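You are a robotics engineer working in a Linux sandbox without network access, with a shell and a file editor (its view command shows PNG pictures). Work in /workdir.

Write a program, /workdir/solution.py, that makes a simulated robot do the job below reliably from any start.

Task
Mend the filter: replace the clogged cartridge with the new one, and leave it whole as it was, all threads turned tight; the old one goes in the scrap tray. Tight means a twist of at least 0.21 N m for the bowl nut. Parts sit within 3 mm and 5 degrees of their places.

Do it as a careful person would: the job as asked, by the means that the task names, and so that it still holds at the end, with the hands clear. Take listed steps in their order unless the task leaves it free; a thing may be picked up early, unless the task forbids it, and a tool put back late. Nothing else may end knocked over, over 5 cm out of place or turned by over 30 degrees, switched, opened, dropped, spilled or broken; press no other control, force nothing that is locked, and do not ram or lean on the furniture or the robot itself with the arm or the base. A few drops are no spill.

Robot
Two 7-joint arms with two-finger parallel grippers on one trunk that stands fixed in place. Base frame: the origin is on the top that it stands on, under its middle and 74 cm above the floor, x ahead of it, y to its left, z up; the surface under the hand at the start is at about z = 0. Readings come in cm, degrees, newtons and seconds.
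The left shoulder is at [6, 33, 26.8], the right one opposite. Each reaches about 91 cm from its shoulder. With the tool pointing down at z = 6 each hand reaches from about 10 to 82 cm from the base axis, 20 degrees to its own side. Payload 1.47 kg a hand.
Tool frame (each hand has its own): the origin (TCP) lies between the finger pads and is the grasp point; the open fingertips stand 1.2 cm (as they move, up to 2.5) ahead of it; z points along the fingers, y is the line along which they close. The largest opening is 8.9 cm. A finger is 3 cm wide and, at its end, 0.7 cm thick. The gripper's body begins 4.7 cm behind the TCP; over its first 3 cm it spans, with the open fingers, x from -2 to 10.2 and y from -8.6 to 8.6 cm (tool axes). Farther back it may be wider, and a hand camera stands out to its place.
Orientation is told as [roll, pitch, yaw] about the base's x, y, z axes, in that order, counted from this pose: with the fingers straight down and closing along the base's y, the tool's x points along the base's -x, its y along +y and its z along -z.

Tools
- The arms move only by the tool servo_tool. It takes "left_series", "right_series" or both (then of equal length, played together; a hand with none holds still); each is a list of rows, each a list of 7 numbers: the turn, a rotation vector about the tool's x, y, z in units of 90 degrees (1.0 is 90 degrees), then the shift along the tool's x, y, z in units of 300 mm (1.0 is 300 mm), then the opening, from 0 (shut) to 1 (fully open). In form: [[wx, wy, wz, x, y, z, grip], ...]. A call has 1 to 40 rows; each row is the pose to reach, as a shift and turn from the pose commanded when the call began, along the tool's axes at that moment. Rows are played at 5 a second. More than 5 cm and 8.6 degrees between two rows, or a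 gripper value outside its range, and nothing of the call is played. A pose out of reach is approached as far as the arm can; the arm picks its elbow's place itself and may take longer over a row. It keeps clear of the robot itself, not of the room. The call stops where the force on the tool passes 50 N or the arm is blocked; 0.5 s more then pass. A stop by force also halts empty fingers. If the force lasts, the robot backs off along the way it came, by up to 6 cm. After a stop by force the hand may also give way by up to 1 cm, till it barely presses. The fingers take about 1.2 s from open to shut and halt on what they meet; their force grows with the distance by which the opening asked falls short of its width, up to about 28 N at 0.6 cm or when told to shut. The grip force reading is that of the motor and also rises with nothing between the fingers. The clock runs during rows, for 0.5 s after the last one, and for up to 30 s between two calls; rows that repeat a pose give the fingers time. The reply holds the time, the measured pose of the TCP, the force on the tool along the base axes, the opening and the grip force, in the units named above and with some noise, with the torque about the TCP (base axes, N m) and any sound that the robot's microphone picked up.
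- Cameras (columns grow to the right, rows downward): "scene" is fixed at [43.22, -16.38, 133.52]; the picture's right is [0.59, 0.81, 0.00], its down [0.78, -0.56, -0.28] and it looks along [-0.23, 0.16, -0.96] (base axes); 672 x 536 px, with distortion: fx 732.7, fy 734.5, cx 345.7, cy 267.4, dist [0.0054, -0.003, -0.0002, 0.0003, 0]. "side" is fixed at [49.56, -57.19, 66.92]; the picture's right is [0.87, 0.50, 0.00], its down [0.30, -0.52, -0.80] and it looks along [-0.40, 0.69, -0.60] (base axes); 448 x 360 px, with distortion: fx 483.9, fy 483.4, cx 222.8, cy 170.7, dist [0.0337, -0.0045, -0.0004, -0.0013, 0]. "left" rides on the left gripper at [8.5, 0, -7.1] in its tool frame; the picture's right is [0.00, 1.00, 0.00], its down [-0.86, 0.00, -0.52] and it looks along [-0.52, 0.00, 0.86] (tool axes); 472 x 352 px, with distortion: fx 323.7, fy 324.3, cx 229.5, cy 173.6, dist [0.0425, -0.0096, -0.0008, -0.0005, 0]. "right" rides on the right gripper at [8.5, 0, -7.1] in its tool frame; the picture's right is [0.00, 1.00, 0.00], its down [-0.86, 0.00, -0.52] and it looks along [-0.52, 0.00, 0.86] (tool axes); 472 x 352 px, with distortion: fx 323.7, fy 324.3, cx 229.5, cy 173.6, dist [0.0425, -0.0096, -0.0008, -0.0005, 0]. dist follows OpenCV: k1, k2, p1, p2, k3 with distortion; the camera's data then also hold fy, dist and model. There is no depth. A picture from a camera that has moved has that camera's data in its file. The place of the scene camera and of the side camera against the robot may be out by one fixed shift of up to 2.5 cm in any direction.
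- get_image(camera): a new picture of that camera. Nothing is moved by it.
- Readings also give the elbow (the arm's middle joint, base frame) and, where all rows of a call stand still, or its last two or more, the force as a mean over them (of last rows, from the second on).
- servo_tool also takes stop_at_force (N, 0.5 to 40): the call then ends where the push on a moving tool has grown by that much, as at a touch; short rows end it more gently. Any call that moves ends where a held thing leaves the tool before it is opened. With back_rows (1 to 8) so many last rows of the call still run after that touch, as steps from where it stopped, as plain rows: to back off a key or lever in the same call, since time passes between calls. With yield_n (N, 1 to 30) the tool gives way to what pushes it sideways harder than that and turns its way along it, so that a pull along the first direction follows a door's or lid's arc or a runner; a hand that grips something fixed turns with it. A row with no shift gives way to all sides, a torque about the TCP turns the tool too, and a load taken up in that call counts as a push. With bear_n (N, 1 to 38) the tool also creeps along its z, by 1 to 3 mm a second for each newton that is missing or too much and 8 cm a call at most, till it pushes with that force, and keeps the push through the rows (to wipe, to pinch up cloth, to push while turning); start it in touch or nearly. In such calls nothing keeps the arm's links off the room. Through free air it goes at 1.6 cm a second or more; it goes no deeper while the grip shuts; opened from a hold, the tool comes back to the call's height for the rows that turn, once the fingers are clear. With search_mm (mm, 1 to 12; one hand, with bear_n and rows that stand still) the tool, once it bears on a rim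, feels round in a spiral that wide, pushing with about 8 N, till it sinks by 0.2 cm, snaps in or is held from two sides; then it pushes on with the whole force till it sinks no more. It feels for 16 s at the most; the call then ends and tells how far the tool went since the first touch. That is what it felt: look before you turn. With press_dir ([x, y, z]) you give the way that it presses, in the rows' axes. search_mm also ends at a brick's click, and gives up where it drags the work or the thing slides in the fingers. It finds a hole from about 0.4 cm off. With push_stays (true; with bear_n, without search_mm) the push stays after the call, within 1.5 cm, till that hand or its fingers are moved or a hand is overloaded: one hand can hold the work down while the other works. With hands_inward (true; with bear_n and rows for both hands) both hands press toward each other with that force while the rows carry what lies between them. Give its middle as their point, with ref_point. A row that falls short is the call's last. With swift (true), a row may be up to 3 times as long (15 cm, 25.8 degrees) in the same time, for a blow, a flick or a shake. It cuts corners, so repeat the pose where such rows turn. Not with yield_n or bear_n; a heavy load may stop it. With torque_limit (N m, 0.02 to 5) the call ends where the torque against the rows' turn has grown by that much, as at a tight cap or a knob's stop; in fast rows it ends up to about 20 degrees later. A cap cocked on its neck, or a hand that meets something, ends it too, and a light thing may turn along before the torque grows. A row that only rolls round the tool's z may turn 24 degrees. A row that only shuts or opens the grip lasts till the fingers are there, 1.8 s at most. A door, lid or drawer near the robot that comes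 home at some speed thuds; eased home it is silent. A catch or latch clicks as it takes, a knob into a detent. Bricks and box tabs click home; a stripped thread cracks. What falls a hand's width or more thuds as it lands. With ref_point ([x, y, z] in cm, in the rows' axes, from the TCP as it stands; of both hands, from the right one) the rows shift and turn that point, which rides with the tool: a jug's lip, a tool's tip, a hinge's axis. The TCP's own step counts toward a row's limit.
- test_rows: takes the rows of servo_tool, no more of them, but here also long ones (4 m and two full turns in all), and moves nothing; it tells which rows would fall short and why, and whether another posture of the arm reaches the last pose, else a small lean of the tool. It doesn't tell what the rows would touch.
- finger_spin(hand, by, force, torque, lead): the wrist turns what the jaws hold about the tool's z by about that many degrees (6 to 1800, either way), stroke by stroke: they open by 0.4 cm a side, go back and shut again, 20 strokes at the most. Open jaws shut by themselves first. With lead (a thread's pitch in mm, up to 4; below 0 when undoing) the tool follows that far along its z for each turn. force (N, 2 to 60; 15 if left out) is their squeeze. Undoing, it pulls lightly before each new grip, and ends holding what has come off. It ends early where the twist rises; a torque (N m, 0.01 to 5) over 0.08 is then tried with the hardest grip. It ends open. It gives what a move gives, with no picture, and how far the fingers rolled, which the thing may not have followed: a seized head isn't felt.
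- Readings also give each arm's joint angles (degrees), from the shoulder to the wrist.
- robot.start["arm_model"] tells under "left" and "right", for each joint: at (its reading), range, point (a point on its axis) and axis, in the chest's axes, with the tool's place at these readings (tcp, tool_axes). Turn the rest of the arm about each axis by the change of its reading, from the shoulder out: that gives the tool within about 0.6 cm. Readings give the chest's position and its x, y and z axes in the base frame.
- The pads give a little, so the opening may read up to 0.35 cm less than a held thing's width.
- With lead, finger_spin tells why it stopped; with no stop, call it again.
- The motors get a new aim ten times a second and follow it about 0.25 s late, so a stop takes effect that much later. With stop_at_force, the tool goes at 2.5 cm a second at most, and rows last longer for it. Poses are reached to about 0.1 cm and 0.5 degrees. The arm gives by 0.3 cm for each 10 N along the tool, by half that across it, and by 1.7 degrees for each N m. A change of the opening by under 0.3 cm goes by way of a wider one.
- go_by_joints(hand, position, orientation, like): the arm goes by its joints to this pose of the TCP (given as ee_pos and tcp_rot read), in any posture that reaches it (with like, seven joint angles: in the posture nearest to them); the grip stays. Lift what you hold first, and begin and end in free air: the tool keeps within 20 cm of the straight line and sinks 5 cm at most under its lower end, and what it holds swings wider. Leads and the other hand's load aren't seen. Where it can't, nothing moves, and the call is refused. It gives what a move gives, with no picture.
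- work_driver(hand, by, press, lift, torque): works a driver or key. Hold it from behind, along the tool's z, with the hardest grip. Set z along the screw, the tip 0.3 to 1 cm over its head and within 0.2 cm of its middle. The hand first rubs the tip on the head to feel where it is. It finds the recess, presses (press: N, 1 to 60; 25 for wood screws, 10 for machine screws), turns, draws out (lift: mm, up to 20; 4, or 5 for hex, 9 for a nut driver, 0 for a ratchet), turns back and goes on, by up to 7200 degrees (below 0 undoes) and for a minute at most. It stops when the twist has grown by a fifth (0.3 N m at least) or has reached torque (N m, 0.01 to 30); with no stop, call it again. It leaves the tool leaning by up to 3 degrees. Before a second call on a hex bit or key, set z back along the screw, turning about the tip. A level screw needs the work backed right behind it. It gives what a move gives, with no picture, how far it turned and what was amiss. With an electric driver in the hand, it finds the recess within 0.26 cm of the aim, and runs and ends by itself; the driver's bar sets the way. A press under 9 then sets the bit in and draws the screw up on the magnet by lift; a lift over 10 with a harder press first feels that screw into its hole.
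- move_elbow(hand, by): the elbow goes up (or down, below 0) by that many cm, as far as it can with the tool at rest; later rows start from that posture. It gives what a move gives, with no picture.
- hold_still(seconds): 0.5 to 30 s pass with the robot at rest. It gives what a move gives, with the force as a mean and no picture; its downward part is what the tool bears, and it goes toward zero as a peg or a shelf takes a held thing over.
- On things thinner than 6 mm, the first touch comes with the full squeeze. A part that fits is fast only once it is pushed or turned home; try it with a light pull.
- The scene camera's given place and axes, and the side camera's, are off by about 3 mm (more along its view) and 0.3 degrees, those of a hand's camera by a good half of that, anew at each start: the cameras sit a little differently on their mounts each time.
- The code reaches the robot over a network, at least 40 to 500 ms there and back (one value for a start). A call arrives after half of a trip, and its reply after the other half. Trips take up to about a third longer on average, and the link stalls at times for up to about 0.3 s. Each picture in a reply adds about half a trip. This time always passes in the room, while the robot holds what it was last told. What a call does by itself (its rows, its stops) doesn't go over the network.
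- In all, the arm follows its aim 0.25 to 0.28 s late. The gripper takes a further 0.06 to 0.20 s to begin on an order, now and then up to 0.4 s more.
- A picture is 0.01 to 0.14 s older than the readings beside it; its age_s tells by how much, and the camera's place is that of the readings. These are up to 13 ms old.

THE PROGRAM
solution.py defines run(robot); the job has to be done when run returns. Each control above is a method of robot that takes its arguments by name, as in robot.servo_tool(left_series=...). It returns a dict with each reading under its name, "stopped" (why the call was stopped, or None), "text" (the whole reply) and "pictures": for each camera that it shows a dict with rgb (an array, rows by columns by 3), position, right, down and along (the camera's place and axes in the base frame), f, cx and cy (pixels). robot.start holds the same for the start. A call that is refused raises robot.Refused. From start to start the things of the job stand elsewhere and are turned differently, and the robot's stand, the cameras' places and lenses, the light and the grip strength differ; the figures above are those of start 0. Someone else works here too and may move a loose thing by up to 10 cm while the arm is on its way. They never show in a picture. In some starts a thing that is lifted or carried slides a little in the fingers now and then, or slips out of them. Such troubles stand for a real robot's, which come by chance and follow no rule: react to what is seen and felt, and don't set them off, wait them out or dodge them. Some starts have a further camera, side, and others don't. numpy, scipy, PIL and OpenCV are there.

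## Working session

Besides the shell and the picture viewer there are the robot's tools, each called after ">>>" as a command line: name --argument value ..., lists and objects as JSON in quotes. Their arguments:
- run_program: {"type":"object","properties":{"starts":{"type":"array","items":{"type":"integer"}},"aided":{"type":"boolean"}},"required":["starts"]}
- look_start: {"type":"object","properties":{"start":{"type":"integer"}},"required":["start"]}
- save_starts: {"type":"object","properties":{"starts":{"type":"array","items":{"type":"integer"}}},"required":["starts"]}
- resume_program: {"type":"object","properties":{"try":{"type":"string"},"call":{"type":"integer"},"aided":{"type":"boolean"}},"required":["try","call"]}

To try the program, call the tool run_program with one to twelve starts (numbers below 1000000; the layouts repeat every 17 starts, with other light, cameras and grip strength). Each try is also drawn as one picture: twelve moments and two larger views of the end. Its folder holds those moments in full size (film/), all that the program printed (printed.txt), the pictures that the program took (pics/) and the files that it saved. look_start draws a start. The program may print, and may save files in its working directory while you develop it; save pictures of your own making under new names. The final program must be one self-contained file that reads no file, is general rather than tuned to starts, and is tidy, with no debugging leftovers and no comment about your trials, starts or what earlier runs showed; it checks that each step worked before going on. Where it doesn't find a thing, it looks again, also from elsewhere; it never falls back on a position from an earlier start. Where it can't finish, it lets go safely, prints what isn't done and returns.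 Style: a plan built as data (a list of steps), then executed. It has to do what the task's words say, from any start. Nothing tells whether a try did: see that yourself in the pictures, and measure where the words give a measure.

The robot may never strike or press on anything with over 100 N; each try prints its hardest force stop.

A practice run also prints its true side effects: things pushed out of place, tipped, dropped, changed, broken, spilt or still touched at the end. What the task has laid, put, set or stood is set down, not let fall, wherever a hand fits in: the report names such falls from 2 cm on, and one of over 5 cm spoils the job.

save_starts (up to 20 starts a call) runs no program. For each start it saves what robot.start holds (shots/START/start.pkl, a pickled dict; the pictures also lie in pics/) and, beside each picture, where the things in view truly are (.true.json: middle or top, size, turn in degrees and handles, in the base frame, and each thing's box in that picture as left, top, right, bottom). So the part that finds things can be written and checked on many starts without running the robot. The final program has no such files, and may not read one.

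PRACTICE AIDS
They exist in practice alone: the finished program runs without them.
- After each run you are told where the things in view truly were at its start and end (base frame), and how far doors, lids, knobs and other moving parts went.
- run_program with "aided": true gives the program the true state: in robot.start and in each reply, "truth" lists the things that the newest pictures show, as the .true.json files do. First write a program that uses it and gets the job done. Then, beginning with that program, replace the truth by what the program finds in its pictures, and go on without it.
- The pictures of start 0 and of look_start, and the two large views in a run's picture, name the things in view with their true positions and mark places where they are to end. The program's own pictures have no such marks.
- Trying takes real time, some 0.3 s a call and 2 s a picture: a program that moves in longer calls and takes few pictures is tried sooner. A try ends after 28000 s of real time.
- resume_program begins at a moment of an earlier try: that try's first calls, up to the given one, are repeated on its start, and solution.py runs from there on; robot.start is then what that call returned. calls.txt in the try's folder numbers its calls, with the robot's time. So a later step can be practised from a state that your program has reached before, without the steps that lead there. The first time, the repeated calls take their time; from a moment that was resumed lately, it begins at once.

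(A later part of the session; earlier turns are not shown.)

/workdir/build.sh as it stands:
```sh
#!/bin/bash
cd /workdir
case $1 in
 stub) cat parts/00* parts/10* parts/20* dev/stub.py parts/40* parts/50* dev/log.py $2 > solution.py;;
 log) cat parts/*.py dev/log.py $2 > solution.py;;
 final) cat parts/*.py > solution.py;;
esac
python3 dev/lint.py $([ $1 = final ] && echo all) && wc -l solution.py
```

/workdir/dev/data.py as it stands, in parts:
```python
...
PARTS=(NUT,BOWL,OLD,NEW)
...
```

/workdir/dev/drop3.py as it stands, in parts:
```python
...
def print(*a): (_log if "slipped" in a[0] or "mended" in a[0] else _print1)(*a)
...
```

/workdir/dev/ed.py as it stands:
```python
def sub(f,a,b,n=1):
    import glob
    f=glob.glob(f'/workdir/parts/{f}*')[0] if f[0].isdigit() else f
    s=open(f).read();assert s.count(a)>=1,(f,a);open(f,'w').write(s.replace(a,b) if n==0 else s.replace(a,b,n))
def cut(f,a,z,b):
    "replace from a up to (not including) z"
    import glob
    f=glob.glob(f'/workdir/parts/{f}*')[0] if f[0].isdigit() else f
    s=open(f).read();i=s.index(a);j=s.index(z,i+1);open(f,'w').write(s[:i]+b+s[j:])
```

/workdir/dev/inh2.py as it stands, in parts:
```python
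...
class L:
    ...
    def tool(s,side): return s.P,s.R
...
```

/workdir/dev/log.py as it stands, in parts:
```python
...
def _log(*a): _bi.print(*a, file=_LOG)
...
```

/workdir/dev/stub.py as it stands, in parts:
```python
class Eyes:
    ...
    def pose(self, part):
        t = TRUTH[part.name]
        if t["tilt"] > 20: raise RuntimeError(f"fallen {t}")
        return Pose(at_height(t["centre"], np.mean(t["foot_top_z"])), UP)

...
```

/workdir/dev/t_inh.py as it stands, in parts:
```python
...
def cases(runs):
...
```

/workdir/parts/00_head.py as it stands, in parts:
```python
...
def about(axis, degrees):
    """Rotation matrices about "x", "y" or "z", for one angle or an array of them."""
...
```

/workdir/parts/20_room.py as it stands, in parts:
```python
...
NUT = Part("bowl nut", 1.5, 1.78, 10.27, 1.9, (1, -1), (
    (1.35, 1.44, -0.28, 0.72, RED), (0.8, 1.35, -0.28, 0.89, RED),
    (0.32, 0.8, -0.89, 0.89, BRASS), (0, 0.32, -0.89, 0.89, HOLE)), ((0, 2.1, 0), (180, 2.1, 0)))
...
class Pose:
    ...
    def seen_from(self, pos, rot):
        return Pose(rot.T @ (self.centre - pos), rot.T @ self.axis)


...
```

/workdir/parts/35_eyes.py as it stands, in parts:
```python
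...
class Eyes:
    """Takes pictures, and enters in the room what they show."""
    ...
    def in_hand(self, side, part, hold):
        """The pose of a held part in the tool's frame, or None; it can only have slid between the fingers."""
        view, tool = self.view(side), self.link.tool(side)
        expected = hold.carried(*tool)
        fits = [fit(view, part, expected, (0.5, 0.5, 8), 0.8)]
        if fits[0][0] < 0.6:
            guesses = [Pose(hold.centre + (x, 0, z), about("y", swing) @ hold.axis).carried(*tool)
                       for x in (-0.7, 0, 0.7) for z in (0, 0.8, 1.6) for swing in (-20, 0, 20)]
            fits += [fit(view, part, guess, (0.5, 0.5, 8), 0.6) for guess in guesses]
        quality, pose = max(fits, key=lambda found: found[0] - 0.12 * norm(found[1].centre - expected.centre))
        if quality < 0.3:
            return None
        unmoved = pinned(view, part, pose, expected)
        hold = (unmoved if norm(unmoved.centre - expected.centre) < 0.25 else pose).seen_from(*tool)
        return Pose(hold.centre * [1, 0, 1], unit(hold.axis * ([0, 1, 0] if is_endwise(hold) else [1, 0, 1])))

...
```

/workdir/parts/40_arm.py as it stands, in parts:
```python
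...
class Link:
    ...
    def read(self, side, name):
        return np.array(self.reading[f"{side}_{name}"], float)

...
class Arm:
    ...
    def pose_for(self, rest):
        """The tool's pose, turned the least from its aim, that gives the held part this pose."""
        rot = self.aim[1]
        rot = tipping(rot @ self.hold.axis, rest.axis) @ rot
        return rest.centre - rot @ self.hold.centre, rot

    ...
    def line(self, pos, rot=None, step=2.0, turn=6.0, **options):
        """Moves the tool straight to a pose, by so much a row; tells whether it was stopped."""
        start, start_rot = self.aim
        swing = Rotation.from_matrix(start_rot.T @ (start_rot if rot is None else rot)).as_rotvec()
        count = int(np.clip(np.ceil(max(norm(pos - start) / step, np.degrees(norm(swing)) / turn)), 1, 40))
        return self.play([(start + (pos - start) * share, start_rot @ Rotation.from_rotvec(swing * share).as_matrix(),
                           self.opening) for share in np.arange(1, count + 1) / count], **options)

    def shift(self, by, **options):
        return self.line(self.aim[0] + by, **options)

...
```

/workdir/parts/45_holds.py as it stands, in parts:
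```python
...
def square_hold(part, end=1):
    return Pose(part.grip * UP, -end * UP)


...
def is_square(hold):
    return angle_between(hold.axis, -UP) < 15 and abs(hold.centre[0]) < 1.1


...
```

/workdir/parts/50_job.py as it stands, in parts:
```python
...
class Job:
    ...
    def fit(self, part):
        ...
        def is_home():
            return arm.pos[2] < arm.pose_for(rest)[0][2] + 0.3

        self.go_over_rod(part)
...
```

```bash
cd /workdir && python3 - <<'E'
exec(open('dev/ed.py').read())
sub('35','''        hold = (unmoved if norm(unmoved.centre - expected.centre) < 0.25 else pose).seen_from(*tool)
''','''        slide = max(norm(unmoved.centre - expected.centre), abs(pose.centre[2] - expected.centre[2]))
        hold = (unmoved if slide < 0.25 else pose).seen_from(*tool)
''')
sub('50','arm.pose_for(rest)[0][2] + 0.3\n','arm.pose_for(rest)[0][2] + 0.35\n')
E
cat > dev/t_inh2.py <<'E'
__name__='x'
exec(open('dev/t_inh.py').read())
from types import SimpleNamespace as NS
R={p:[] for p in PARTS}
for d,v,part,t in cases(['024','025','028','029','032']):
    e=Eyes.__new__(Eyes);e.link=NS(tool=lambda s:tool(d));e.view=lambda s:v
    h=e.in_hand('x',part,square_hold(part))
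    if not h: print('none',d['f']);continue
    R[part].append([*(h.centre-t.centre)[[0,2]],np.degrees(h.axis[0])])
    if abs(t.centre[2]-part.grip)>.25: print(d['f'][5:],part.name,np.array(R[part][-1]))
for p in PARTS:
    a=np.array(R[p]);print(p.name,len(a),'mean',a.mean(0),'std',a.std(0),'min',a.min(0),'max',a.max(0))
E
python3 dev/t_inh2.py
```

```text
024_start120/v0322_left.pkl filter bowl [-0.11  0.04 -0.1 ]
028_start309/v0137_left.pkl bowl nut [-0.26  0.27  0.  ]
028_start310/v0165_left.pkl filter bowl [-0.13  0.01 -0.39]
028_start310/v0175_left.pkl filter bowl [-0.11  0.11 -0.32]
028_start315/v0163_right.pkl filter bowl [-0.11 -0.03  0.97]
029_start315/v0241_right.pkl filter bowl [-0.1  -0.09 -1.72]
029_start315/v0243_right.pkl filter bowl [-0.08  0.07 -1.71]
bowl nut 112 mean [-0.  0.  0.] std [0.08 0.08 0.12] min [-0.26 -0.19 -0.71] max [0.17 0.27 1.06]
filter bowl 113 mean [-0.06 -0.02 -0.03] std [0.07 0.07 0.25] min [-0.23 -0.24 -1.72] max [0.08 0.11 0.97]
clogged cartridge 45 mean [ 0.04 -0.04  0.  ] std [0.08 0.07 0.  ] min [-0.16 -0.2  -0.  ] max [0.19 0.07 0.  ]
new cartridge 62 mean [-0.01 -0.    0.  ] std [0.07 0.05 0.  ] min [-0.17 -0.14 -0.  ] max [0.16 0.1  0.  ]
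```

```bash
cd /workdir && cat > dev/slide.py <<'E'

# practice only: grips parts off their nominal hold
_SL = dict(rng=None, blind=False)
_grip1, _check1, _back1 = Job.grip, Job.check_hold, Job.back_off
def _grip(self, arm, part, hold, centre):
    if _tb.extract_stack()[-2].name == "grip_nut" or not is_square(hold): return _grip1(self, arm, part, hold, centre)
    rng = _SL["rng"] = _SL["rng"] or np.random.default_rng(int(self.link.reading["clock"] * 10))
    late = rng.random() < .55
    dz, dx, a = rng.uniform(.2, .75 if part == NUT else 1.2), rng.uniform(-1, 1) * (.12 if late else .4), rng.uniform(-1, 1) * (2.5 if late else 9)
    pos, rot = arm.aim; r2 = rot @ about("y", a)
    arm.line(centre + r2 @ (rot.T @ (pos - centre) + [dx, 0, -dz]), r2); arm.shift(0)
    _grip1(self, arm, part, hold, centre)
    arm.hold, _SL["blind"] = hold, late
    _log("   SLIDE", part.name, late, round(dz, 2), round(dx, 2), round(a, 1))
def _check(self, arm):
    if not _SL["blind"] or (_tb.extract_stack()[-2].name == "fit" and self.link.reading["stopped"]): _SL["blind"] = False; _check1(self, arm)
def _back(self): _SL["blind"] = False; _back1(self)
Job.grip, Job.check_hold, Job.back_off = _grip, _check, _back
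E
./build.sh log dev/slide.py
```

```text
1910 solution.py
```

>>> run_program --starts '[510,511,512,513,514,515,517,518]' --aided true

```text
start 510: the program ran to its end; ended at 718 s after 425 calls; force stops 0; side effects: none; picture: runs/039_start510/film.png
truly, at the start (base frame, cm): new cartridge middle [10.3, 20.6, 2.8], turned -147.0 degrees; filter bowl middle [16.0, 5.0, 7.2], turned 90.0 degrees; bowl nut middle [16.0, 5.0, 11.2], turned 90.0 degrees; clogged cartridge middle [16.0, 5.0, 6.8], turned 90.0 degrees; scrap top [15.0, -17.0, 0.4], turned 90.0 degrees; scrap tray middle [15.0, -17.0, 1.8], turned 90.0 degrees
truly, at the end (base frame, cm): new cartridge middle [16.1, 5.0, 6.8], turned 84.0 degrees; filter bowl middle [16.0, 5.0, 7.2], turned 81.0 degrees; bowl nut middle [16.0, 5.0, 11.2], turned 91.0 degrees; clogged cartridge middle [15.1, -17.4, 3.2], turned 41.0 degrees; scrap top [15.0, -17.0, 0.4], turned 90.0 degrees
Trying to lift off the bowl and set it aside: something is in the way of the filter bowl.
The bowl nut took a twist of 0.37 N m.
The filter is mended, and the clogged cartridge is in the scrap tray.

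start 511: the program ran to its end; ended at 733 s after 435 calls; force stops 0; side effects: none; picture: runs/039_start511/film.png
truly, at the start (base frame, cm): new cartridge middle [20.5, 7.3, 2.8], turned 99.0 degrees; filter bowl middle [45.0, 11.0, 7.2], turned 180.0 degrees; bowl nut middle [45.0, 11.0, 11.2], turned 180.0 degrees; clogged cartridge middle [45.0, 11.0, 6.8], turned 180.0 degrees; scrap top [67.0, 10.0, 0.4], turned 180.0 degrees; vacuum filter leaflet middle [57.3, -23.8, 13.3], turned -170.0 degrees
truly, at the end (base frame, cm): new cartridge middle [45.0, 11.0, 6.8], turned 110.0 degrees; filter bowl middle [45.0, 11.1, 7.2], turned 175.0 degrees; bowl nut middle [45.0, 11.0, 11.2], turned 166.0 degrees; clogged cartridge middle [67.0, 10.0, 3.2], turned 180.0 degrees; scrap top [67.0, 10.0, 0.4], turned 180.0 degrees; vacuum filter leaflet middle [57.3, -23.8, 13.3], turned -170.0 degrees
Trying to put the clogged cartridge in the scrap tray: something is in the way of the clogged cartridge.
The bowl nut took a twist of 0.37 N m.
The filter is mended, and the clogged cartridge is in the scrap tray.

start 512: the program ran to its end; ended at 641 s after 423 calls; force stops 0; side effects: none; picture: runs/039_start512/film.png
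truly, at the start (base frame, cm): new cartridge middle [22.2, 27.6, 2.8], turned 173.0 degrees; filter bowl middle [16.0, 15.0, 7.2], turned 90.0 degrees; bowl nut middle [16.0, 15.0, 11.2], turned 90.0 degrees; clogged cartridge middle [16.0, 15.0, 6.8], turned 90.0 degrees; scrap top [15.0, -7.0, 0.4], turned 90.0 degrees
truly, at the end (base frame, cm): new cartridge middle [16.0, 15.0, 6.8], turned 178.0 degrees; filter bowl middle [16.0, 15.1, 7.2], turned 93.0 degrees; bowl nut middle [16.0, 15.0, 11.2], turned 134.0 degrees; clogged cartridge middle [14.9, -7.2, 3.2], turned 100.0 degrees; scrap top [15.0, -7.0, 0.4], turned 90.0 degrees; vacuum filter leaflet middle [-23.0, 19.3, 13.3], turned 85.0 degrees; scrap tray middle [15.0, -7.0, 1.8], turned 90.0 degrees
Trying to lift off the bowl and set it aside: something is in the way of the filter bowl.
Trying to put the clogged cartridge in the scrap tray: something is in the way of the clogged cartridge.
The bowl nut took a twist of 0.37 N m.
The filter is mended, and the clogged cartridge is in the scrap tray.

start 513: the program ran to its end; ended at 610 s after 443 calls; force stops 0; side effects: none; picture: runs/039_start513/film.png
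truly, at the start (base frame, cm): new cartridge middle [37.0, -37.6, 2.8], turned -125.0 degrees; filter bowl middle [19.0, -25.0, 7.2], turned -90.0 degrees; bowl nut middle [19.0, -25.0, 11.2], turned -90.0 degrees; clogged cartridge middle [19.0, -25.0, 6.8], turned -90.0 degrees; scrap top [20.0, -3.0, 0.4], turned -90.0 degrees; vacuum filter leaflet middle [57.5, -21.6, 13.3], turned -79.0 degrees; scrap tray middle [20.0, -3.0, 1.8], turned -90.0 degrees
truly, at the end (base frame, cm): new cartridge middle [19.1, -25.0, 6.8], turned -126.0 degrees; filter bowl middle [19.0, -25.1, 7.2], turned -115.0 degrees; bowl nut middle [19.0, -25.0, 11.2], turned -50.0 degrees; clogged cartridge middle [20.2, -2.9, 3.2], turned -30.0 degrees; scrap top [20.0, -3.0, 0.4], turned -90.0 degrees
Trying to fit the new cartridge: something is in the way of the new cartridge.
The bowl nut took a twist of 0.35 N m.
The filter is mended, and the clogged cartridge is in the scrap tray.

start 514: the program ran to its end; ended at 663 s after 448 calls; force stops 0; side effects: none; picture: runs/039_start514/film.png
truly, at the start (base frame, cm): new cartridge middle [20.5, -46.8, 2.8], turned -43.0 degrees; filter bowl middle [24.0, -30.0, 7.2], turned -90.0 degrees; bowl nut middle [24.0, -30.0, 11.2], turned -90.0 degrees; clogged cartridge middle [24.0, -30.0, 6.8], turned -90.0 degrees; scrap top [25.0, -8.0, 0.4], turned -90.0 degrees; vacuum filter leaflet middle [51.0, -42.7, 13.3], turned -79.0 degrees; scrap tray middle [25.0, -8.0, 1.8], turned -90.0 degrees
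truly, at the end (base frame, cm): new cartridge middle [24.0, -30.1, 6.8], turned 131.0 degrees; filter bowl middle [24.1, -30.0, 7.2], turned -70.0 degrees; bowl nut middle [24.0, -30.0, 11.2], turned -81.0 degrees; clogged cartridge middle [24.8, -7.9, 3.2], turned -94.0 degrees; scrap top [25.0, -8.0, 0.4], turned -90.0 degrees
Trying to put the clogged cartridge in the scrap tray: something is in the way of the clogged cartridge.
The bowl nut took a twist of 0.40 N m.
The filter is mended, and the clogged cartridge is in the scrap tray.

start 515: the program ran to its end; ended at 528 s after 378 calls; force stops 0; side effects: none; picture: runs/039_start515/film.png
truly, at the start (base frame, cm): new cartridge middle [44.2, 18.0, 2.8], turned -141.0 degrees; filter bowl middle [45.0, 11.0, 7.2], turned 180.0 degrees; bowl nut middle [45.0, 11.0, 11.2], turned 180.0 degrees; clogged cartridge middle [45.0, 11.0, 6.8], turned 180.0 degrees; scrap top [67.0, 10.0, 0.4], turned 180.0 degrees; vacuum filter leaflet middle [56.5, -16.7, 13.3], turned 164.0 degrees
truly, at the end (base frame, cm): new cartridge middle [45.0, 10.9, 6.8], turned -146.0 degrees; filter bowl middle [45.1, 11.0, 7.2], turned 167.0 degrees; bowl nut middle [45.0, 11.0, 11.2], turned -135.0 degrees; clogged cartridge middle [63.7, 10.0, 3.2], turned 60.0 degrees; scrap top [67.0, 10.0, 0.4], turned 180.0 degrees
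The bowl nut took a twist of 0.36 N m.
The filter is mended, and the clogged cartridge is in the scrap tray.

start 517: the program ran to its end; ended at 719 s after 444 calls; force stops 0; side effects: none; picture: runs/039_start517/film.png
truly, at the start (base frame, cm): new cartridge middle [23.3, 31.6, 2.8], turned -26.0 degrees; filter bowl middle [31.1, 25.5, 7.2], turned -135.0 degrees; bowl nut middle [31.1, 25.5, 11.2], turned -135.0 degrees; clogged cartridge middle [31.1, 25.5, 6.8], turned -135.0 degrees; scrap top [47.4, 40.3, 0.4], turned -135.0 degrees; scrap tray middle [47.4, 40.3, 1.8], turned -135.0 degrees; vacuum filter leaflet middle [62.3, 12.7, 13.3], turned -119.0 degrees
truly, at the end (base frame, cm): new cartridge middle [31.1, 25.4, 6.8], turned -31.0 degrees; filter bowl middle [31.1, 25.4, 7.2], turned -155.0 degrees; bowl nut middle [31.1, 25.5, 11.2], turned -62.0 degrees; clogged cartridge middle [47.4, 39.8, 3.2], turned -26.0 degrees; scrap top [47.4, 40.3, 0.4], turned -135.0 degrees
Trying to put the clogged cartridge in the scrap tray: something is in the way of the clogged cartridge.
The bowl nut took a twist of 0.35 N m.
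The filter is mended, and the clogged cartridge is in the scrap tray.

start 518: the program ran to its end; ended at 708 s after 438 calls; force stops 0; side effects: none; picture: runs/039_start518/film.png
truly, at the start (base frame, cm): new cartridge middle [18.1, -51.7, 2.8], turned -111.0 degrees; filter bowl middle [24.0, -30.0, 7.2], turned -90.0 degrees; bowl nut middle [24.0, -30.0, 11.2], turned -90.0 degrees; clogged cartridge middle [24.0, -30.0, 6.8], turned -90.0 degrees; scrap top [25.0, -8.0, 0.4], turned -90.0 degrees; vacuum filter leaflet middle [60.7, -41.3, 13.3], turned -109.0 degrees; scrap tray middle [25.0, -8.0, 1.8], turned -90.0 degrees
truly, at the end (base frame, cm): new cartridge middle [24.1, -30.0, 6.8], turned -73.0 degrees; filter bowl middle [24.0, -29.9, 7.2], turned -76.0 degrees; bowl nut middle [24.0, -30.0, 11.2], turned -107.0 degrees; clogged cartridge middle [25.2, -7.9, 3.2], turned -90.0 degrees; scrap top [25.0, -8.0, 0.4], turned -90.0 degrees
Trying to lift off the bowl and set it aside: something is in the way of the filter bowl.
The bowl nut took a twist of 0.34 N m.
The filter is mended, and the clogged cartridge is in the scrap tray.
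```

```bash
cd /workdir && ./build.sh log dev/drop3.py
```

```text
1940 solution.py
```

>>> run_program --starts '[519,520,521,522,523,524,525,526]' --aided true

```text
start 519: the program ran to its end; ended at 664 s after 425 calls; force stops 0; side effects: none; picture: runs/040_start519/film.png
truly, at the start (base frame, cm): new cartridge middle [24.7, 25.8, 2.8], turned 0.0 degrees; filter bowl middle [16.0, 20.0, 7.2], turned 90.0 degrees; bowl nut middle [16.0, 20.0, 11.2], turned 90.0 degrees; clogged cartridge middle [16.0, 20.0, 6.8], turned 90.0 degrees; scrap top [15.0, -2.0, 0.4], turned 90.0 degrees; scrap tray middle [15.0, -2.0, 1.8], turned 90.0 degrees
truly, at the end (base frame, cm): new cartridge middle [16.1, 20.0, 6.8], turned 56.0 degrees; filter bowl middle [15.9, 20.0, 7.1], turned 70.0 degrees; bowl nut middle [16.0, 20.0, 11.8], turned 7.0 degrees; clogged cartridge middle [15.0, -2.5, 3.2], turned 120.0 degrees; scrap top [15.0, -2.0, 0.4], turned 90.0 degrees; scrap tray middle [15.0, -2.0, 1.8], turned 90.0 degrees
F new ca [0, 0, 20] [0, 0, 7] 0 rod 237
F filter [0, 0, 19] [0, 1, 9] 21 1 288
F filter [0, 2, 22] [0, 1, 9] 21 1 310
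F bowl n [0, 0, 15] [1, 2, 11] 0 1 389

start 520: the program ran to its end; ended at 1394 s after 719 calls; force stops 0; side effects: vf nut on the floor; picture: runs/040_start520/film.png
truly, at the start (base frame, cm): new cartridge middle [32.9, 4.0, 2.8], turned 108.0 degrees; filter bowl middle [45.0, 11.0, 7.2], turned -180.0 degrees; bowl nut middle [45.0, 11.0, 11.2], turned -180.0 degrees; clogged cartridge middle [45.0, 11.0, 6.8], turned 180.0 degrees; scrap top [67.0, 10.0, 0.4], turned 180.0 degrees; vacuum filter leaflet middle [56.8, -13.4, 13.3], turned -173.0 degrees
truly, at the end (base frame, cm): 
F filter [0, 0, 20] [0, -1, 9] 21 1 187
F clogge [0, 0, 20] [0, 0, 7] 0 rod 232
F new ca [0, 0, 20] [8, 10, 2] 90 0 286
F new ca [0, 0, 19] [0, 0, 7] 180 rod 344
F bowl n [0, 0, 19] [-6, -16, 1] 0 1 418
Trying to set the bowl nut on its thread: the bowl nut was not found.
ABORT

start 521: the program ran to its end; ended at 1592 s after 753 calls; force stops 0; side effects: none; picture: runs/040_start521/film.png
truly, at the start (base frame, cm): new cartridge middle [23.2, -44.1, 2.8], turned 162.0 degrees; filter bowl middle [24.0, -30.0, 7.2], turned -90.0 degrees; bowl nut middle [24.0, -30.0, 11.2], turned -90.0 degrees; clogged cartridge middle [24.0, -30.0, 6.8], turned -90.0 degrees; scrap top [25.0, -8.0, 0.4], turned -90.0 degrees; scrap tray middle [25.0, -8.0, 1.8], turned -90.0 degrees; vacuum filter leaflet middle [58.1, -34.7, 13.3], turned -77.0 degrees
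truly, at the end (base frame, cm): new cartridge middle [24.1, -30.0, 6.8], turned -27.0 degrees; filter bowl middle [24.1, -30.0, 7.2], turned -10.0 degrees; bowl nut middle [0.0, -5.1, 1.5], turned 132.0 degrees; clogged cartridge middle [24.8, -7.4, 3.2], turned -92.0 degrees; scrap top [25.0, -8.0, 0.4], turned -90.0 degrees; vacuum filter leaflet middle [58.1, -34.7, 13.3], turned -77.0 degrees
F clogge [-22, 2, 13] [-22, 1, 3] 0 1 217
F new ca [0, 0, 18] [4, 18, 2] 90 0 303
F filter [0, 0, 20] [0, -2, 10] 43 1 392
Trying to set the bowl nut on its thread: the bowl nut was not found.
ABORT

start 522: the program ran to its end; ended at 1857 s after 898 calls; force stops 0; side effects: vf new is still touched; picture: runs/040_start522/film.png
truly, at the start (base frame, cm): new cartridge middle [2.0, -17.4, 2.8], turned -26.0 degrees; filter bowl middle [9.0, -5.0, 7.2], turned -90.0 degrees; bowl nut middle [9.0, -5.0, 11.2], turned -90.0 degrees; clogged cartridge middle [9.0, -5.0, 6.8], turned -90.0 degrees; scrap top [10.0, 17.0, 0.4], turned -90.0 degrees; vacuum filter leaflet middle [40.9, -9.6, 13.3], turned -107.0 degrees; torch middle [53.0, -62.5, 2.2], turned -35.0 degrees
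truly, at the end (base frame, cm): new cartridge middle [5.9, -2.7, 6.6], turned -119.0 degrees; filter bowl middle [28.6, -33.3, 3.2], turned -106.0 degrees; bowl nut middle [21.0, -7.0, 0.9], turned -78.0 degrees; clogged cartridge middle [10.0, 17.1, 3.2], turned -34.0 degrees; scrap top [10.0, 17.0, 0.4], turned -90.0 degrees; scrap tray middle [10.0, 17.0, 1.8], turned -90.0 degrees; vacuum filter leaflet middle [40.9, -9.6, 13.3], turned -107.0 degrees
F filter [0, 0, 20] [28, 20, 3] 180 -1 372
Trying to fit the new cartridge: the new cartridge was not found.
ABORT

start 523: the program ran to its end; ended at 242 s after 156 calls; force stops 0; side effects: vf nut on the floor; picture: runs/040_start523/film.png
truly, at the start (base frame, cm): new cartridge middle [30.0, 24.1, 2.8], turned 134.0 degrees; filter bowl middle [16.0, 10.0, 7.2], turned 90.0 degrees; bowl nut middle [16.0, 10.0, 11.2], turned 90.0 degrees; clogged cartridge middle [16.0, 10.0, 6.8], turned 90.0 degrees; scrap top [15.0, -12.0, 0.4], turned 90.0 degrees
truly, at the end (base frame, cm): new cartridge middle [30.0, 24.1, 2.8], turned 134.0 degrees; filter bowl middle [16.0, 10.0, 7.2], turned 90.0 degrees; bowl nut middle [-18.8, 95.6, -73.1], turned 94.0 degrees; clogged cartridge middle [16.0, 10.0, 6.8], turned 90.0 degrees; scrap top [15.0, -12.0, 0.4], turned 90.0 degrees; scrap tray middle [15.0, -12.0, 1.8], turned 90.0 degrees; vacuum filter leaflet middle [-23.3, 8.1, 13.3], turned 98.0 degrees
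ABORT

start 524: the program ran to its end; ended at 961 s after 624 calls; force stops 0; side effects: none; picture: runs/040_start524/film.png
truly, at the start (base frame, cm): new cartridge middle [19.8, -44.4, 2.8], turned -165.0 degrees; filter bowl middle [19.0, -25.0, 7.2], turned -90.0 degrees; bowl nut middle [19.0, -25.0, 11.2], turned -90.0 degrees; clogged cartridge middle [19.0, -25.0, 6.8], turned -90.0 degrees; scrap top [20.0, -3.0, 0.4], turned -90.0 degrees; vacuum filter leaflet middle [46.0, -33.4, 13.3], turned -92.0 degrees; scrap tray middle [20.0, -3.0, 1.8], turned -90.0 degrees
truly, at the end (base frame, cm): new cartridge middle [19.0, -25.0, 6.8], turned -161.0 degrees; filter bowl middle [19.1, -25.0, 7.1], turned -127.0 degrees; bowl nut middle [19.0, -25.0, 11.8], turned 98.0 degrees; clogged cartridge middle [19.8, -2.7, 3.2], turned -110.0 degrees; scrap top [20.0, -3.0, 0.4], turned -90.0 degrees
F filter [0, 0, 20] [1, -1, 9] 21 1 252
F filter [0, 0, 20] [0, 1, 9] 20 1 275
F new ca [0, 0, 20] [0, 9, 3] 0 1 371
F new ca [0, 4, 19] [0, 14, 3] 180 1 405
F bowl n [0, 0, 16] [11, -3, 1] 180 -1 506
Trying to set the bowl nut on its thread: the right arm fell short.
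F bowl n [0, 0, 17] [2, 0, 11] 0 1 595

start 525: the program ran to its end; ended at 928 s after 477 calls; force stops 0; side effects: none; picture: runs/040_start525/film.png
truly, at the start (base frame, cm): new cartridge middle [35.8, 20.6, 2.8], turned 31.0 degrees; filter bowl middle [45.0, 11.0, 7.2], turned 180.0 degrees; bowl nut middle [45.0, 11.0, 11.2], turned 180.0 degrees; clogged cartridge middle [45.0, 11.0, 6.8], turned 180.0 degrees; scrap top [67.0, 10.0, 0.4], turned 180.0 degrees; vacuum filter leaflet middle [40.2, -13.9, 13.3], turned 176.0 degrees
truly, at the end (base frame, cm): new cartridge middle [45.0, 11.0, 6.8], turned 5.0 degrees; filter bowl middle [45.1, 10.9, 7.2], turned -177.0 degrees; bowl nut middle [45.0, 11.0, 11.8], turned -156.0 degrees; clogged cartridge middle [63.8, 8.6, 3.2], turned 123.0 degrees; scrap top [67.2, 10.0, 0.4], turned -179.0 degrees; vacuum filter leaflet middle [40.2, -13.9, 13.3], turned 176.0 degrees
F bowl n [0, 0, 17] [-8, 10, 1] 0 1 181
F clogge [-6, 2, 23] [-4, 13, 3] 180 1 235
F new ca [0, 0, 18] [0, 0, 7] 0 rod 297
F filter [0, 0, 19] [0, 1, 9] 21 1 371
F filter [0, 2, 21] [0, 1, 9] 21 1 406

start 526: the program ran to its end; ended at 902 s after 491 calls; force stops 0; side effects: none; picture: runs/040_start526/film.png
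truly, at the start (base frame, cm): new cartridge middle [26.6, -54.4, 2.8], turned 100.0 degrees; filter bowl middle [19.0, -25.0, 7.2], turned -90.0 degrees; bowl nut middle [19.0, -25.0, 11.2], turned -90.0 degrees; clogged cartridge middle [19.0, -25.0, 6.8], turned -90.0 degrees; scrap top [20.0, -3.0, 0.4], turned -90.0 degrees; vacuum filter leaflet middle [46.0, -19.2, 13.3], turned -86.0 degrees; scrap tray middle [20.0, -3.0, 1.8], turned -90.0 degrees
truly, at the end (base frame, cm): new cartridge middle [19.0, -25.1, 6.8], turned 116.0 degrees; filter bowl middle [19.0, -24.9, 7.2], turned -100.0 degrees; bowl nut middle [10.1, -27.0, 1.5], turned 75.0 degrees; clogged cartridge middle [20.0, -3.0, 3.2], turned -80.0 degrees; scrap top [20.0, -3.0, 0.4], turned -90.0 degrees
F bowl n [0, 0, 17] [11, -1, 1] 180 -1 176
F new ca [0, 0, 20] [0, 0, 7] 0 rod 280
F bowl n [0, 0, 20] [58, 33, 2] 90 0 368
F bowl n [0, 0, 17] [2, -9, 2] 90 0 453
Trying to set the bowl nut on its thread: the bowl nut is out of reach.
Not done: set the bowl nut on its thread; take the hands clear
```

```bash
cd /workdir && ./build.sh final && cp solution.py dev/final_v3.py && diff dev/final_v2.py solution.py; grep -n -i "open(\|pickle\|truth\|debug\|practice\|trial" solution.py
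```

```text
unused ['beads'] ['run']
long []
1826 solution.py
918c918,919
<         hold = (unmoved if norm(unmoved.centre - expected.centre) < 0.25 else pose).seen_from(*tool)
---
>         slide = max(norm(unmoved.centre - expected.centre), abs(pose.centre[2] - expected.centre[2]))
>         hold = (unmoved if slide < 0.25 else pose).seen_from(*tool)
1700c1701
<             return arm.pos[2] < arm.pose_for(rest)[0][2] + 0.3
---
>             return arm.pos[2] < arm.pose_for(rest)[0][2] + 0.35
```

>>> run_program --starts '[1105,1106,1107,1108,1109,1110,1111,1112,1113,1114,1115,1116]'

```text
start 1105: the program ran to its end; ended at 731 s after 392 calls; force stops 0; side effects: none; picture: runs/041_start1105/film.png
truly, at the start (base frame, cm): new cartridge middle [10.3, 20.6, 2.8], turned -147.0 degrees; filter bowl middle [16.0, 5.0, 7.2], turned 90.0 degrees; bowl nut middle [16.0, 5.0, 11.2], turned 90.0 degrees; clogged cartridge middle [16.0, 5.0, 6.8], turned 90.0 degrees; scrap top [15.0, -17.0, 0.4], turned 90.0 degrees; scrap tray middle [15.0, -17.0, 1.8], turned 90.0 degrees
truly, at the end (base frame, cm): new cartridge middle [15.9, 5.0, 6.8], turned 90.0 degrees; filter bowl middle [16.0, 4.9, 7.2], turned 90.0 degrees; bowl nut middle [16.0, 5.0, 11.2], turned 79.0 degrees; clogged cartridge middle [15.0, -17.3, 3.2], turned 96.0 degrees; scrap top [15.0, -17.0, 0.4], turned 90.0 degrees
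The bowl nut took a twist of 0.37 N m.
The filter is mended, and the clogged cartridge is in the scrap tray.

start 1106: the program ran to its end; ended at 589 s after 374 calls; force stops 0; side effects: none; picture: runs/041_start1106/film.png
truly, at the start (base frame, cm): new cartridge middle [20.5, 7.3, 2.8], turned 99.0 degrees; filter bowl middle [45.0, 11.0, 7.2], turned 180.0 degrees; bowl nut middle [45.0, 11.0, 11.2], turned 180.0 degrees; clogged cartridge middle [45.0, 11.0, 6.8], turned 180.0 degrees; scrap top [67.0, 10.0, 0.4], turned 180.0 degrees; vacuum filter leaflet middle [57.3, -23.8, 13.3], turned -170.0 degrees; scrap tray middle [67.0, 10.0, 1.8], turned 180.0 degrees
truly, at the end (base frame, cm): new cartridge middle [45.0, 10.9, 6.8], turned 150.0 degrees; filter bowl middle [45.0, 11.0, 7.2], turned 175.0 degrees; bowl nut middle [45.0, 11.0, 11.2], turned -163.0 degrees; clogged cartridge middle [67.1, 10.3, 3.2], turned -174.0 degrees; scrap top [67.0, 10.0, 0.4], turned 180.0 degrees; vacuum filter leaflet middle [57.3, -23.8, 13.3], turned -170.0 degrees
The bowl nut took a twist of 0.36 N m.
The filter is mended, and the clogged cartridge is in the scrap tray.

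start 1107: the program ran to its end; ended at 555 s after 384 calls; force stops 0; side effects: none; picture: runs/041_start1107/film.png
truly, at the start (base frame, cm): new cartridge middle [22.2, 27.6, 2.8], turned 173.0 degrees; filter bowl middle [16.0, 15.0, 7.2], turned 90.0 degrees; bowl nut middle [16.0, 15.0, 11.2], turned 90.0 degrees; clogged cartridge middle [16.0, 15.0, 6.8], turned 90.0 degrees; scrap top [15.0, -7.0, 0.4], turned 90.0 degrees
truly, at the end (base frame, cm): new cartridge middle [16.0, 15.1, 6.8], turned 178.0 degrees; filter bowl middle [16.1, 15.0, 7.2], turned 85.0 degrees; bowl nut middle [16.0, 15.0, 11.2], turned 150.0 degrees; clogged cartridge middle [15.0, -7.4, 3.2], turned 100.0 degrees; scrap top [15.0, -7.0, 0.4], turned 90.0 degrees; scrap tray middle [15.0, -7.0, 1.8], turned 90.0 degrees
The bowl nut took a twist of 0.45 N m.
The filter is mended, and the clogged cartridge is in the scrap tray.

start 1108: the program ran to its end; ended at 744 s after 547 calls; force stops 0; side effects: none; picture: runs/041_start1108/film.png
truly, at the start (base frame, cm): new cartridge middle [37.0, -37.6, 2.8], turned -125.0 degrees; filter bowl middle [19.0, -25.0, 7.2], turned -90.0 degrees; bowl nut middle [19.0, -25.0, 11.2], turned -90.0 degrees; clogged cartridge middle [19.0, -25.0, 6.8], turned -90.0 degrees; scrap top [20.0, -3.0, 0.4], turned -90.0 degrees; vacuum filter leaflet middle [57.5, -21.6, 13.3], turned -79.0 degrees; scrap tray middle [20.0, -3.0, 1.8], turned -90.0 degrees
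truly, at the end (base frame, cm): new cartridge middle [19.0, -24.9, 6.8], turned -120.0 degrees; filter bowl middle [19.0, -25.0, 7.2], turned -115.0 degrees; bowl nut middle [19.0, -25.0, 11.2], turned -54.0 degrees; clogged cartridge middle [20.1, -2.8, 3.2], turned -60.0 degrees; scrap top [20.0, -3.0, 0.4], turned -90.0 degrees
The bowl nut took a twist of 0.40 N m.
The filter is mended, and the clogged cartridge is in the scrap tray.

start 1109: the program ran to its end; ended at 614 s after 433 calls; force stops 0; side effects: none; picture: runs/041_start1109/film.png
truly, at the start (base frame, cm): new cartridge middle [20.5, -46.8, 2.8], turned -43.0 degrees; filter bowl middle [24.0, -30.0, 7.2], turned -90.0 degrees; bowl nut middle [24.0, -30.0, 11.2], turned -90.0 degrees; clogged cartridge middle [24.0, -30.0, 6.8], turned -90.0 degrees; scrap top [25.0, -8.0, 0.4], turned -90.0 degrees; vacuum filter leaflet middle [51.0, -42.7, 13.3], turned -79.0 degrees; scrap tray middle [25.0, -8.0, 1.8], turned -90.0 degrees
truly, at the end (base frame, cm): new cartridge middle [24.0, -30.0, 6.8], turned 136.0 degrees; filter bowl middle [24.1, -30.0, 7.2], turned -79.0 degrees; bowl nut middle [24.0, -30.0, 11.2], turned -104.0 degrees; clogged cartridge middle [24.9, -7.9, 3.2], turned -85.0 degrees; scrap top [25.0, -8.0, 0.4], turned -90.0 degrees
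The bowl nut took a twist of 0.41 N m.
The filter is mended, and the clogged cartridge is in the scrap tray.

start 1110: the program ran to its end; ended at 646 s after 427 calls; force stops 0; side effects: none; picture: runs/041_start1110/film.png
truly, at the start (base frame, cm): new cartridge middle [44.2, 18.0, 2.8], turned -141.0 degrees; filter bowl middle [45.0, 11.0, 7.2], turned 180.0 degrees; bowl nut middle [45.0, 11.0, 11.2], turned 180.0 degrees; clogged cartridge middle [45.0, 11.0, 6.8], turned 180.0 degrees; scrap top [67.0, 10.0, 0.4], turned 180.0 degrees; vacuum filter leaflet middle [56.5, -16.7, 13.3], turned 164.0 degrees; scrap tray middle [67.0, 10.0, 1.8], turned 180.0 degrees
truly, at the end (base frame, cm): new cartridge middle [45.0, 11.0, 6.8], turned -146.0 degrees; filter bowl middle [45.0, 11.0, 7.2], turned -93.0 degrees; bowl nut middle [45.0, 11.0, 11.2], turned -180.0 degrees; clogged cartridge middle [63.8, 8.6, 3.2], turned -165.0 degrees; scrap top [67.0, 10.0, 0.4], turned 180.0 degrees
Trying to lift off the bowl and set it aside: the filter bowl slipped out of the fingers.
Trying to set the bowl nut on its thread: the bowl nut slipped out of the fingers.
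The bowl nut took a twist of 0.35 N m.
The filter is mended, and the clogged cartridge is in the scrap tray.

start 1111: the program ran to its end; ended at 619 s after 389 calls; force stops 0; side effects: none; picture: runs/041_start1111/film.png
truly, at the start (base frame, cm): new cartridge middle [27.2, 23.1, 2.8], turned 2.0 degrees; filter bowl middle [45.0, 11.0, 7.2], turned -180.0 degrees; bowl nut middle [45.0, 11.0, 11.2], turned -180.0 degrees; clogged cartridge middle [45.0, 11.0, 6.8], turned 180.0 degrees; scrap top [67.0, 10.0, 0.4], turned 180.0 degrees; vacuum filter leaflet middle [36.9, -11.7, 13.3], turned 177.0 degrees; scrap tray middle [67.0, 10.0, 1.8], turned 180.0 degrees
truly, at the end (base frame, cm): new cartridge middle [45.0, 10.9, 6.8], turned -34.0 degrees; filter bowl middle [45.0, 11.1, 7.2], turned -171.0 degrees; bowl nut middle [45.0, 11.0, 11.2], turned 161.0 degrees; clogged cartridge middle [67.3, 10.1, 3.2], turned -160.0 degrees; scrap top [67.0, 10.0, 0.4], turned -180.0 degrees
The bowl nut took a twist of 0.43 N m.
The filter is mended, and the clogged cartridge is in the scrap tray.

start 1112: the program ran to its end; ended at 680 s after 429 calls; force stops 0; side effects: none; picture: runs/041_start1112/film.png
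truly, at the start (base frame, cm): new cartridge middle [23.3, 31.6, 2.8], turned -26.0 degrees; filter bowl middle [31.1, 25.5, 7.2], turned -135.0 degrees; bowl nut middle [31.1, 25.5, 11.2], turned -135.0 degrees; clogged cartridge middle [31.1, 25.5, 6.8], turned -135.0 degrees; scrap top [47.4, 40.3, 0.4], turned -135.0 degrees; scrap tray middle [47.4, 40.3, 1.8], turned -135.0 degrees; vacuum filter leaflet middle [62.3, 12.7, 13.3], turned -119.0 degrees
truly, at the end (base frame, cm): new cartridge middle [31.1, 25.4, 6.8], turned -31.0 degrees; filter bowl middle [31.1, 25.5, 7.2], turned -135.0 degrees; bowl nut middle [31.1, 25.5, 11.2], turned -146.0 degrees; clogged cartridge middle [47.6, 40.6, 3.2], turned -30.0 degrees; scrap top [47.4, 40.3, 0.4], turned -135.0 degrees
The bowl nut took a twist of 0.37 N m.
The filter is mended, and the clogged cartridge is in the scrap tray.

start 1113: the program ran to its end; ended at 684 s after 395 calls; force stops 0; side effects: none; picture: runs/041_start1113/film.png
truly, at the start (base frame, cm): new cartridge middle [18.1, -51.7, 2.8], turned -111.0 degrees; filter bowl middle [24.0, -30.0, 7.2], turned -90.0 degrees; bowl nut middle [24.0, -30.0, 11.2], turned -90.0 degrees; clogged cartridge middle [24.0, -30.0, 6.8], turned -90.0 degrees; scrap top [25.0, -8.0, 0.4], turned -90.0 degrees; vacuum filter leaflet middle [60.7, -41.3, 13.3], turned -109.0 degrees; scrap tray middle [25.0, -8.0, 1.8], turned -90.0 degrees
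truly, at the end (base frame, cm): new cartridge middle [24.0, -29.9, 6.8], turned -77.0 degrees; filter bowl middle [24.1, -30.0, 7.2], turned -77.0 degrees; bowl nut middle [24.0, -30.0, 11.2], turned -108.0 degrees; clogged cartridge middle [25.1, -7.8, 3.2], turned -75.0 degrees; scrap top [25.0, -8.0, 0.4], turned -90.0 degrees; vacuum filter leaflet middle [60.7, -41.3, 13.3], turned -109.0 degrees
The bowl nut took a twist of 0.34 N m.
The filter is mended, and the clogged cartridge is in the scrap tray.

start 1114: the program ran to its end; ended at 656 s after 366 calls; force stops 0; side effects: none; picture: runs/041_start1114/film.png
truly, at the start (base frame, cm): new cartridge middle [24.7, 25.8, 2.8], turned 0.0 degrees; filter bowl middle [16.0, 20.0, 7.2], turned 90.0 degrees; bowl nut middle [16.0, 20.0, 11.2], turned 90.0 degrees; clogged cartridge middle [16.0, 20.0, 6.8], turned 90.0 degrees; scrap top [15.0, -2.0, 0.4], turned 90.0 degrees; scrap tray middle [15.0, -2.0, 1.8], turned 90.0 degrees
truly, at the end (base frame, cm): new cartridge middle [16.0, 20.1, 6.8], turned 10.0 degrees; filter bowl middle [16.1, 20.1, 7.2], turned 95.0 degrees; bowl nut middle [16.0, 20.0, 11.2], turned 154.0 degrees; clogged cartridge middle [15.0, -2.2, 3.2], turned 23.0 degrees; scrap top [15.0, -2.0, 0.4], turned 90.0 degrees; scrap tray middle [15.0, -2.0, 1.8], turned 90.0 degrees; vacuum filter leaflet middle [-14.0, 29.5, 13.3], turned 101.0 degrees
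The bowl nut took a twist of 0.41 N m.
The filter is mended, and the clogged cartridge is in the scrap tray.

start 1115: the program ran to its end; ended at 597 s after 393 calls; force stops 0; side effects: none; picture: runs/041_start1115/film.png
truly, at the start (base frame, cm): new cartridge middle [32.9, 4.0, 2.8], turned 108.0 degrees; filter bowl middle [45.0, 11.0, 7.2], turned 180.0 degrees; bowl nut middle [45.0, 11.0, 11.2], turned 180.0 degrees; clogged cartridge middle [45.0, 11.0, 6.8], turned 180.0 degrees; scrap top [67.0, 10.0, 0.4], turned 180.0 degrees; vacuum filter leaflet middle [56.8, -13.4, 13.3], turned -173.0 degrees
truly, at the end (base frame, cm): new cartridge middle [45.1, 11.0, 6.8], turned 117.0 degrees; filter bowl middle [45.0, 11.1, 7.2], turned 170.0 degrees; bowl nut middle [45.0, 11.0, 11.2], turned -158.0 degrees; clogged cartridge middle [67.3, 10.2, 3.2], turned 180.0 degrees; scrap top [67.0, 10.0, 0.4], turned 180.0 degrees; vacuum filter leaflet middle [56.8, -13.4, 13.3], turned -173.0 degrees
The bowl nut took a twist of 0.38 N m.
The filter is mended, and the clogged cartridge is in the scrap tray.

start 1116: the program ran to its end; ended at 665 s after 446 calls; force stops 0; side effects: none; picture: runs/041_start1116/film.png
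truly, at the start (base frame, cm): new cartridge middle [23.2, -44.1, 2.8], turned 162.0 degrees; filter bowl middle [24.0, -30.0, 7.2], turned -90.0 degrees; bowl nut middle [24.0, -30.0, 11.2], turned -90.0 degrees; clogged cartridge middle [24.0, -30.0, 6.8], turned -90.0 degrees; scrap top [25.0, -8.0, 0.4], turned -90.0 degrees; scrap tray middle [25.0, -8.0, 1.8], turned -90.0 degrees; vacuum filter leaflet middle [58.1, -34.7, 13.3], turned -77.0 degrees
truly, at the end (base frame, cm): new cartridge middle [24.1, -30.0, 6.8], turned 5.0 degrees; filter bowl middle [23.9, -30.1, 7.2], turned -96.0 degrees; bowl nut middle [24.0, -30.0, 11.2], turned -78.0 degrees; clogged cartridge middle [25.1, -7.9, 3.2], turned -95.0 degrees; scrap top [25.0, -8.0, 0.4], turned -90.0 degrees
Trying to fit the new cartridge: something is in the way of the new cartridge.
The bowl nut took a twist of 0.38 N m.
The filter is mended, and the clogged cartridge is in the scrap tray.
```

View /workdir/runs/041_start1110/film.png

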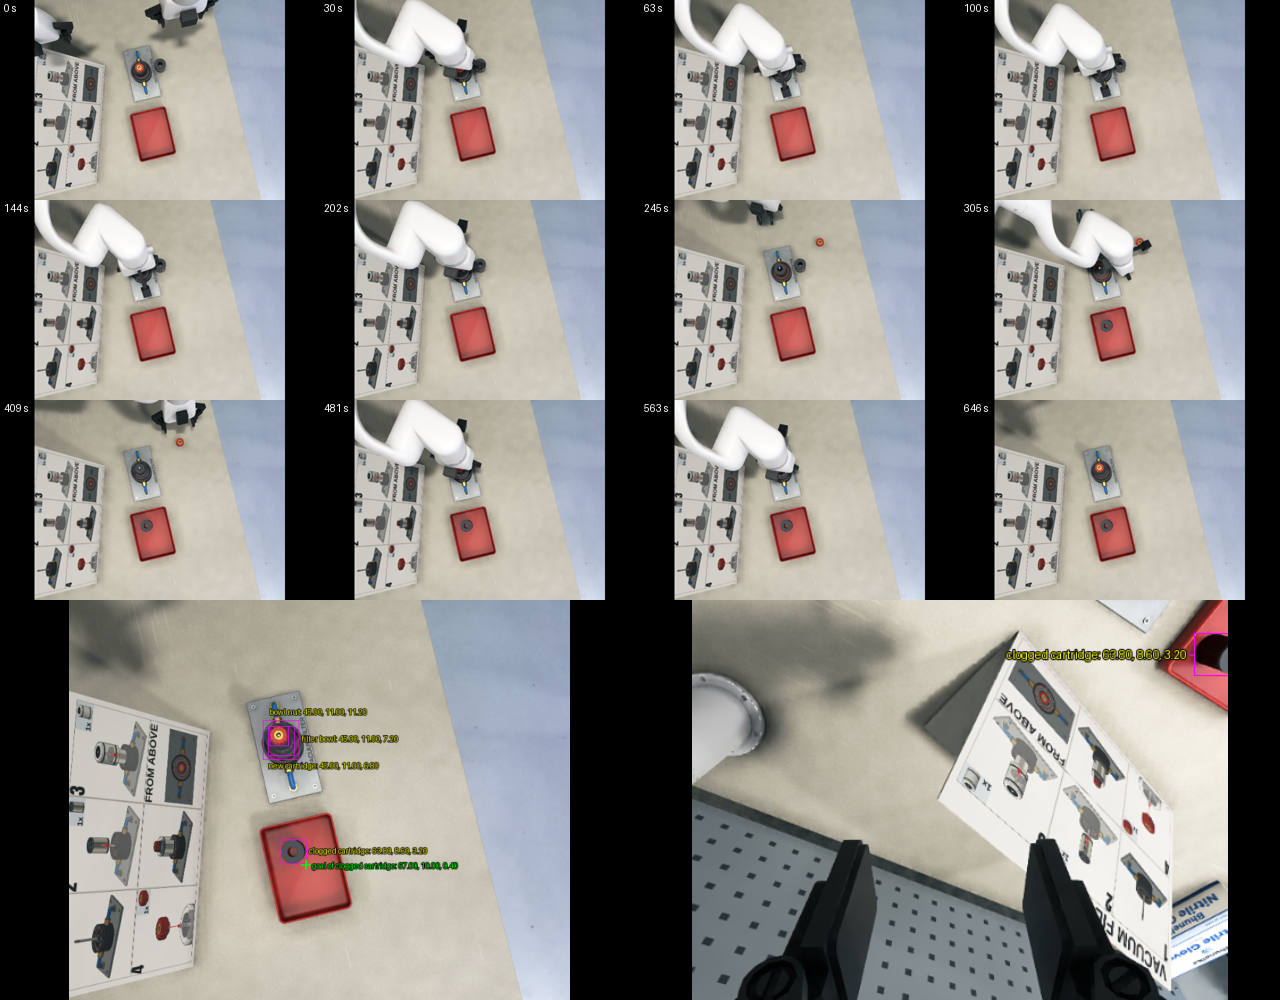

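```bash
cd /workdir/runs/041_start1116; grep -n hold_still calls.txt; ls pics | grep png | sort -n | sed -n 30,60p | tr '\n' ' '; cd pics; python3 /workdir/dev/inh2.py NEW $(ls *_right.png | sort -n | tail -6)
```

```text
245:245 358.0 s hold_still
217_left.png 225_left.png 226_scene.png 229_left.png 234_left.png 238_left.png 239_left.png 247_left.png 248_left.png 249_scene.png 261_right.png 263_right.png 267_right.png 268_scene.png 277_right.png 283_scene.png 287_right.png 295_right.png 304_left.png 306_left.png 311_left.png 315_left.png 317_left.png 324_left.png 327_left.png 330_left.png 332_left.png 338_left.png 341_left.png 343_left.png 350_left.png 61_right.png 0.11 [-0.22 -0.04  2.88] [ 0.11 -0.01 -0.99] -> (array([ 1.06, -0.  ,  3.64]), array([ 0.27,  0.  , -0.96]))
63_right.png 0.2 [-0.05  0.22  2.89] [ 0.01  0.06 -1.  ] -> (array([0.09, 0.  , 5.99]), array([-0.,  0., -1.]))
67_right.png 0.88 [-0.03 -0.06  2.74] [-0.  0. -1.] -> (array([-0.92, -0.  ,  6.76]), array([ 0.46,  0.  , -0.89]))
77_right.png 0.11 [-0.09  0.21  2.63] [-0.02 -0.06 -1.  ] -> None
87_right.png 0.13 [-0.2   0.12  2.68] [ 0.12 -0.03 -0.99] -> None
95_right.png 0.19 [-0.08  0.01  2.79] [ 0.03 -0.01 -1.  ] -> (array([-0.86,  0.  ,  9.16]), array([ 0.02,  0.  , -1.  ]))
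```

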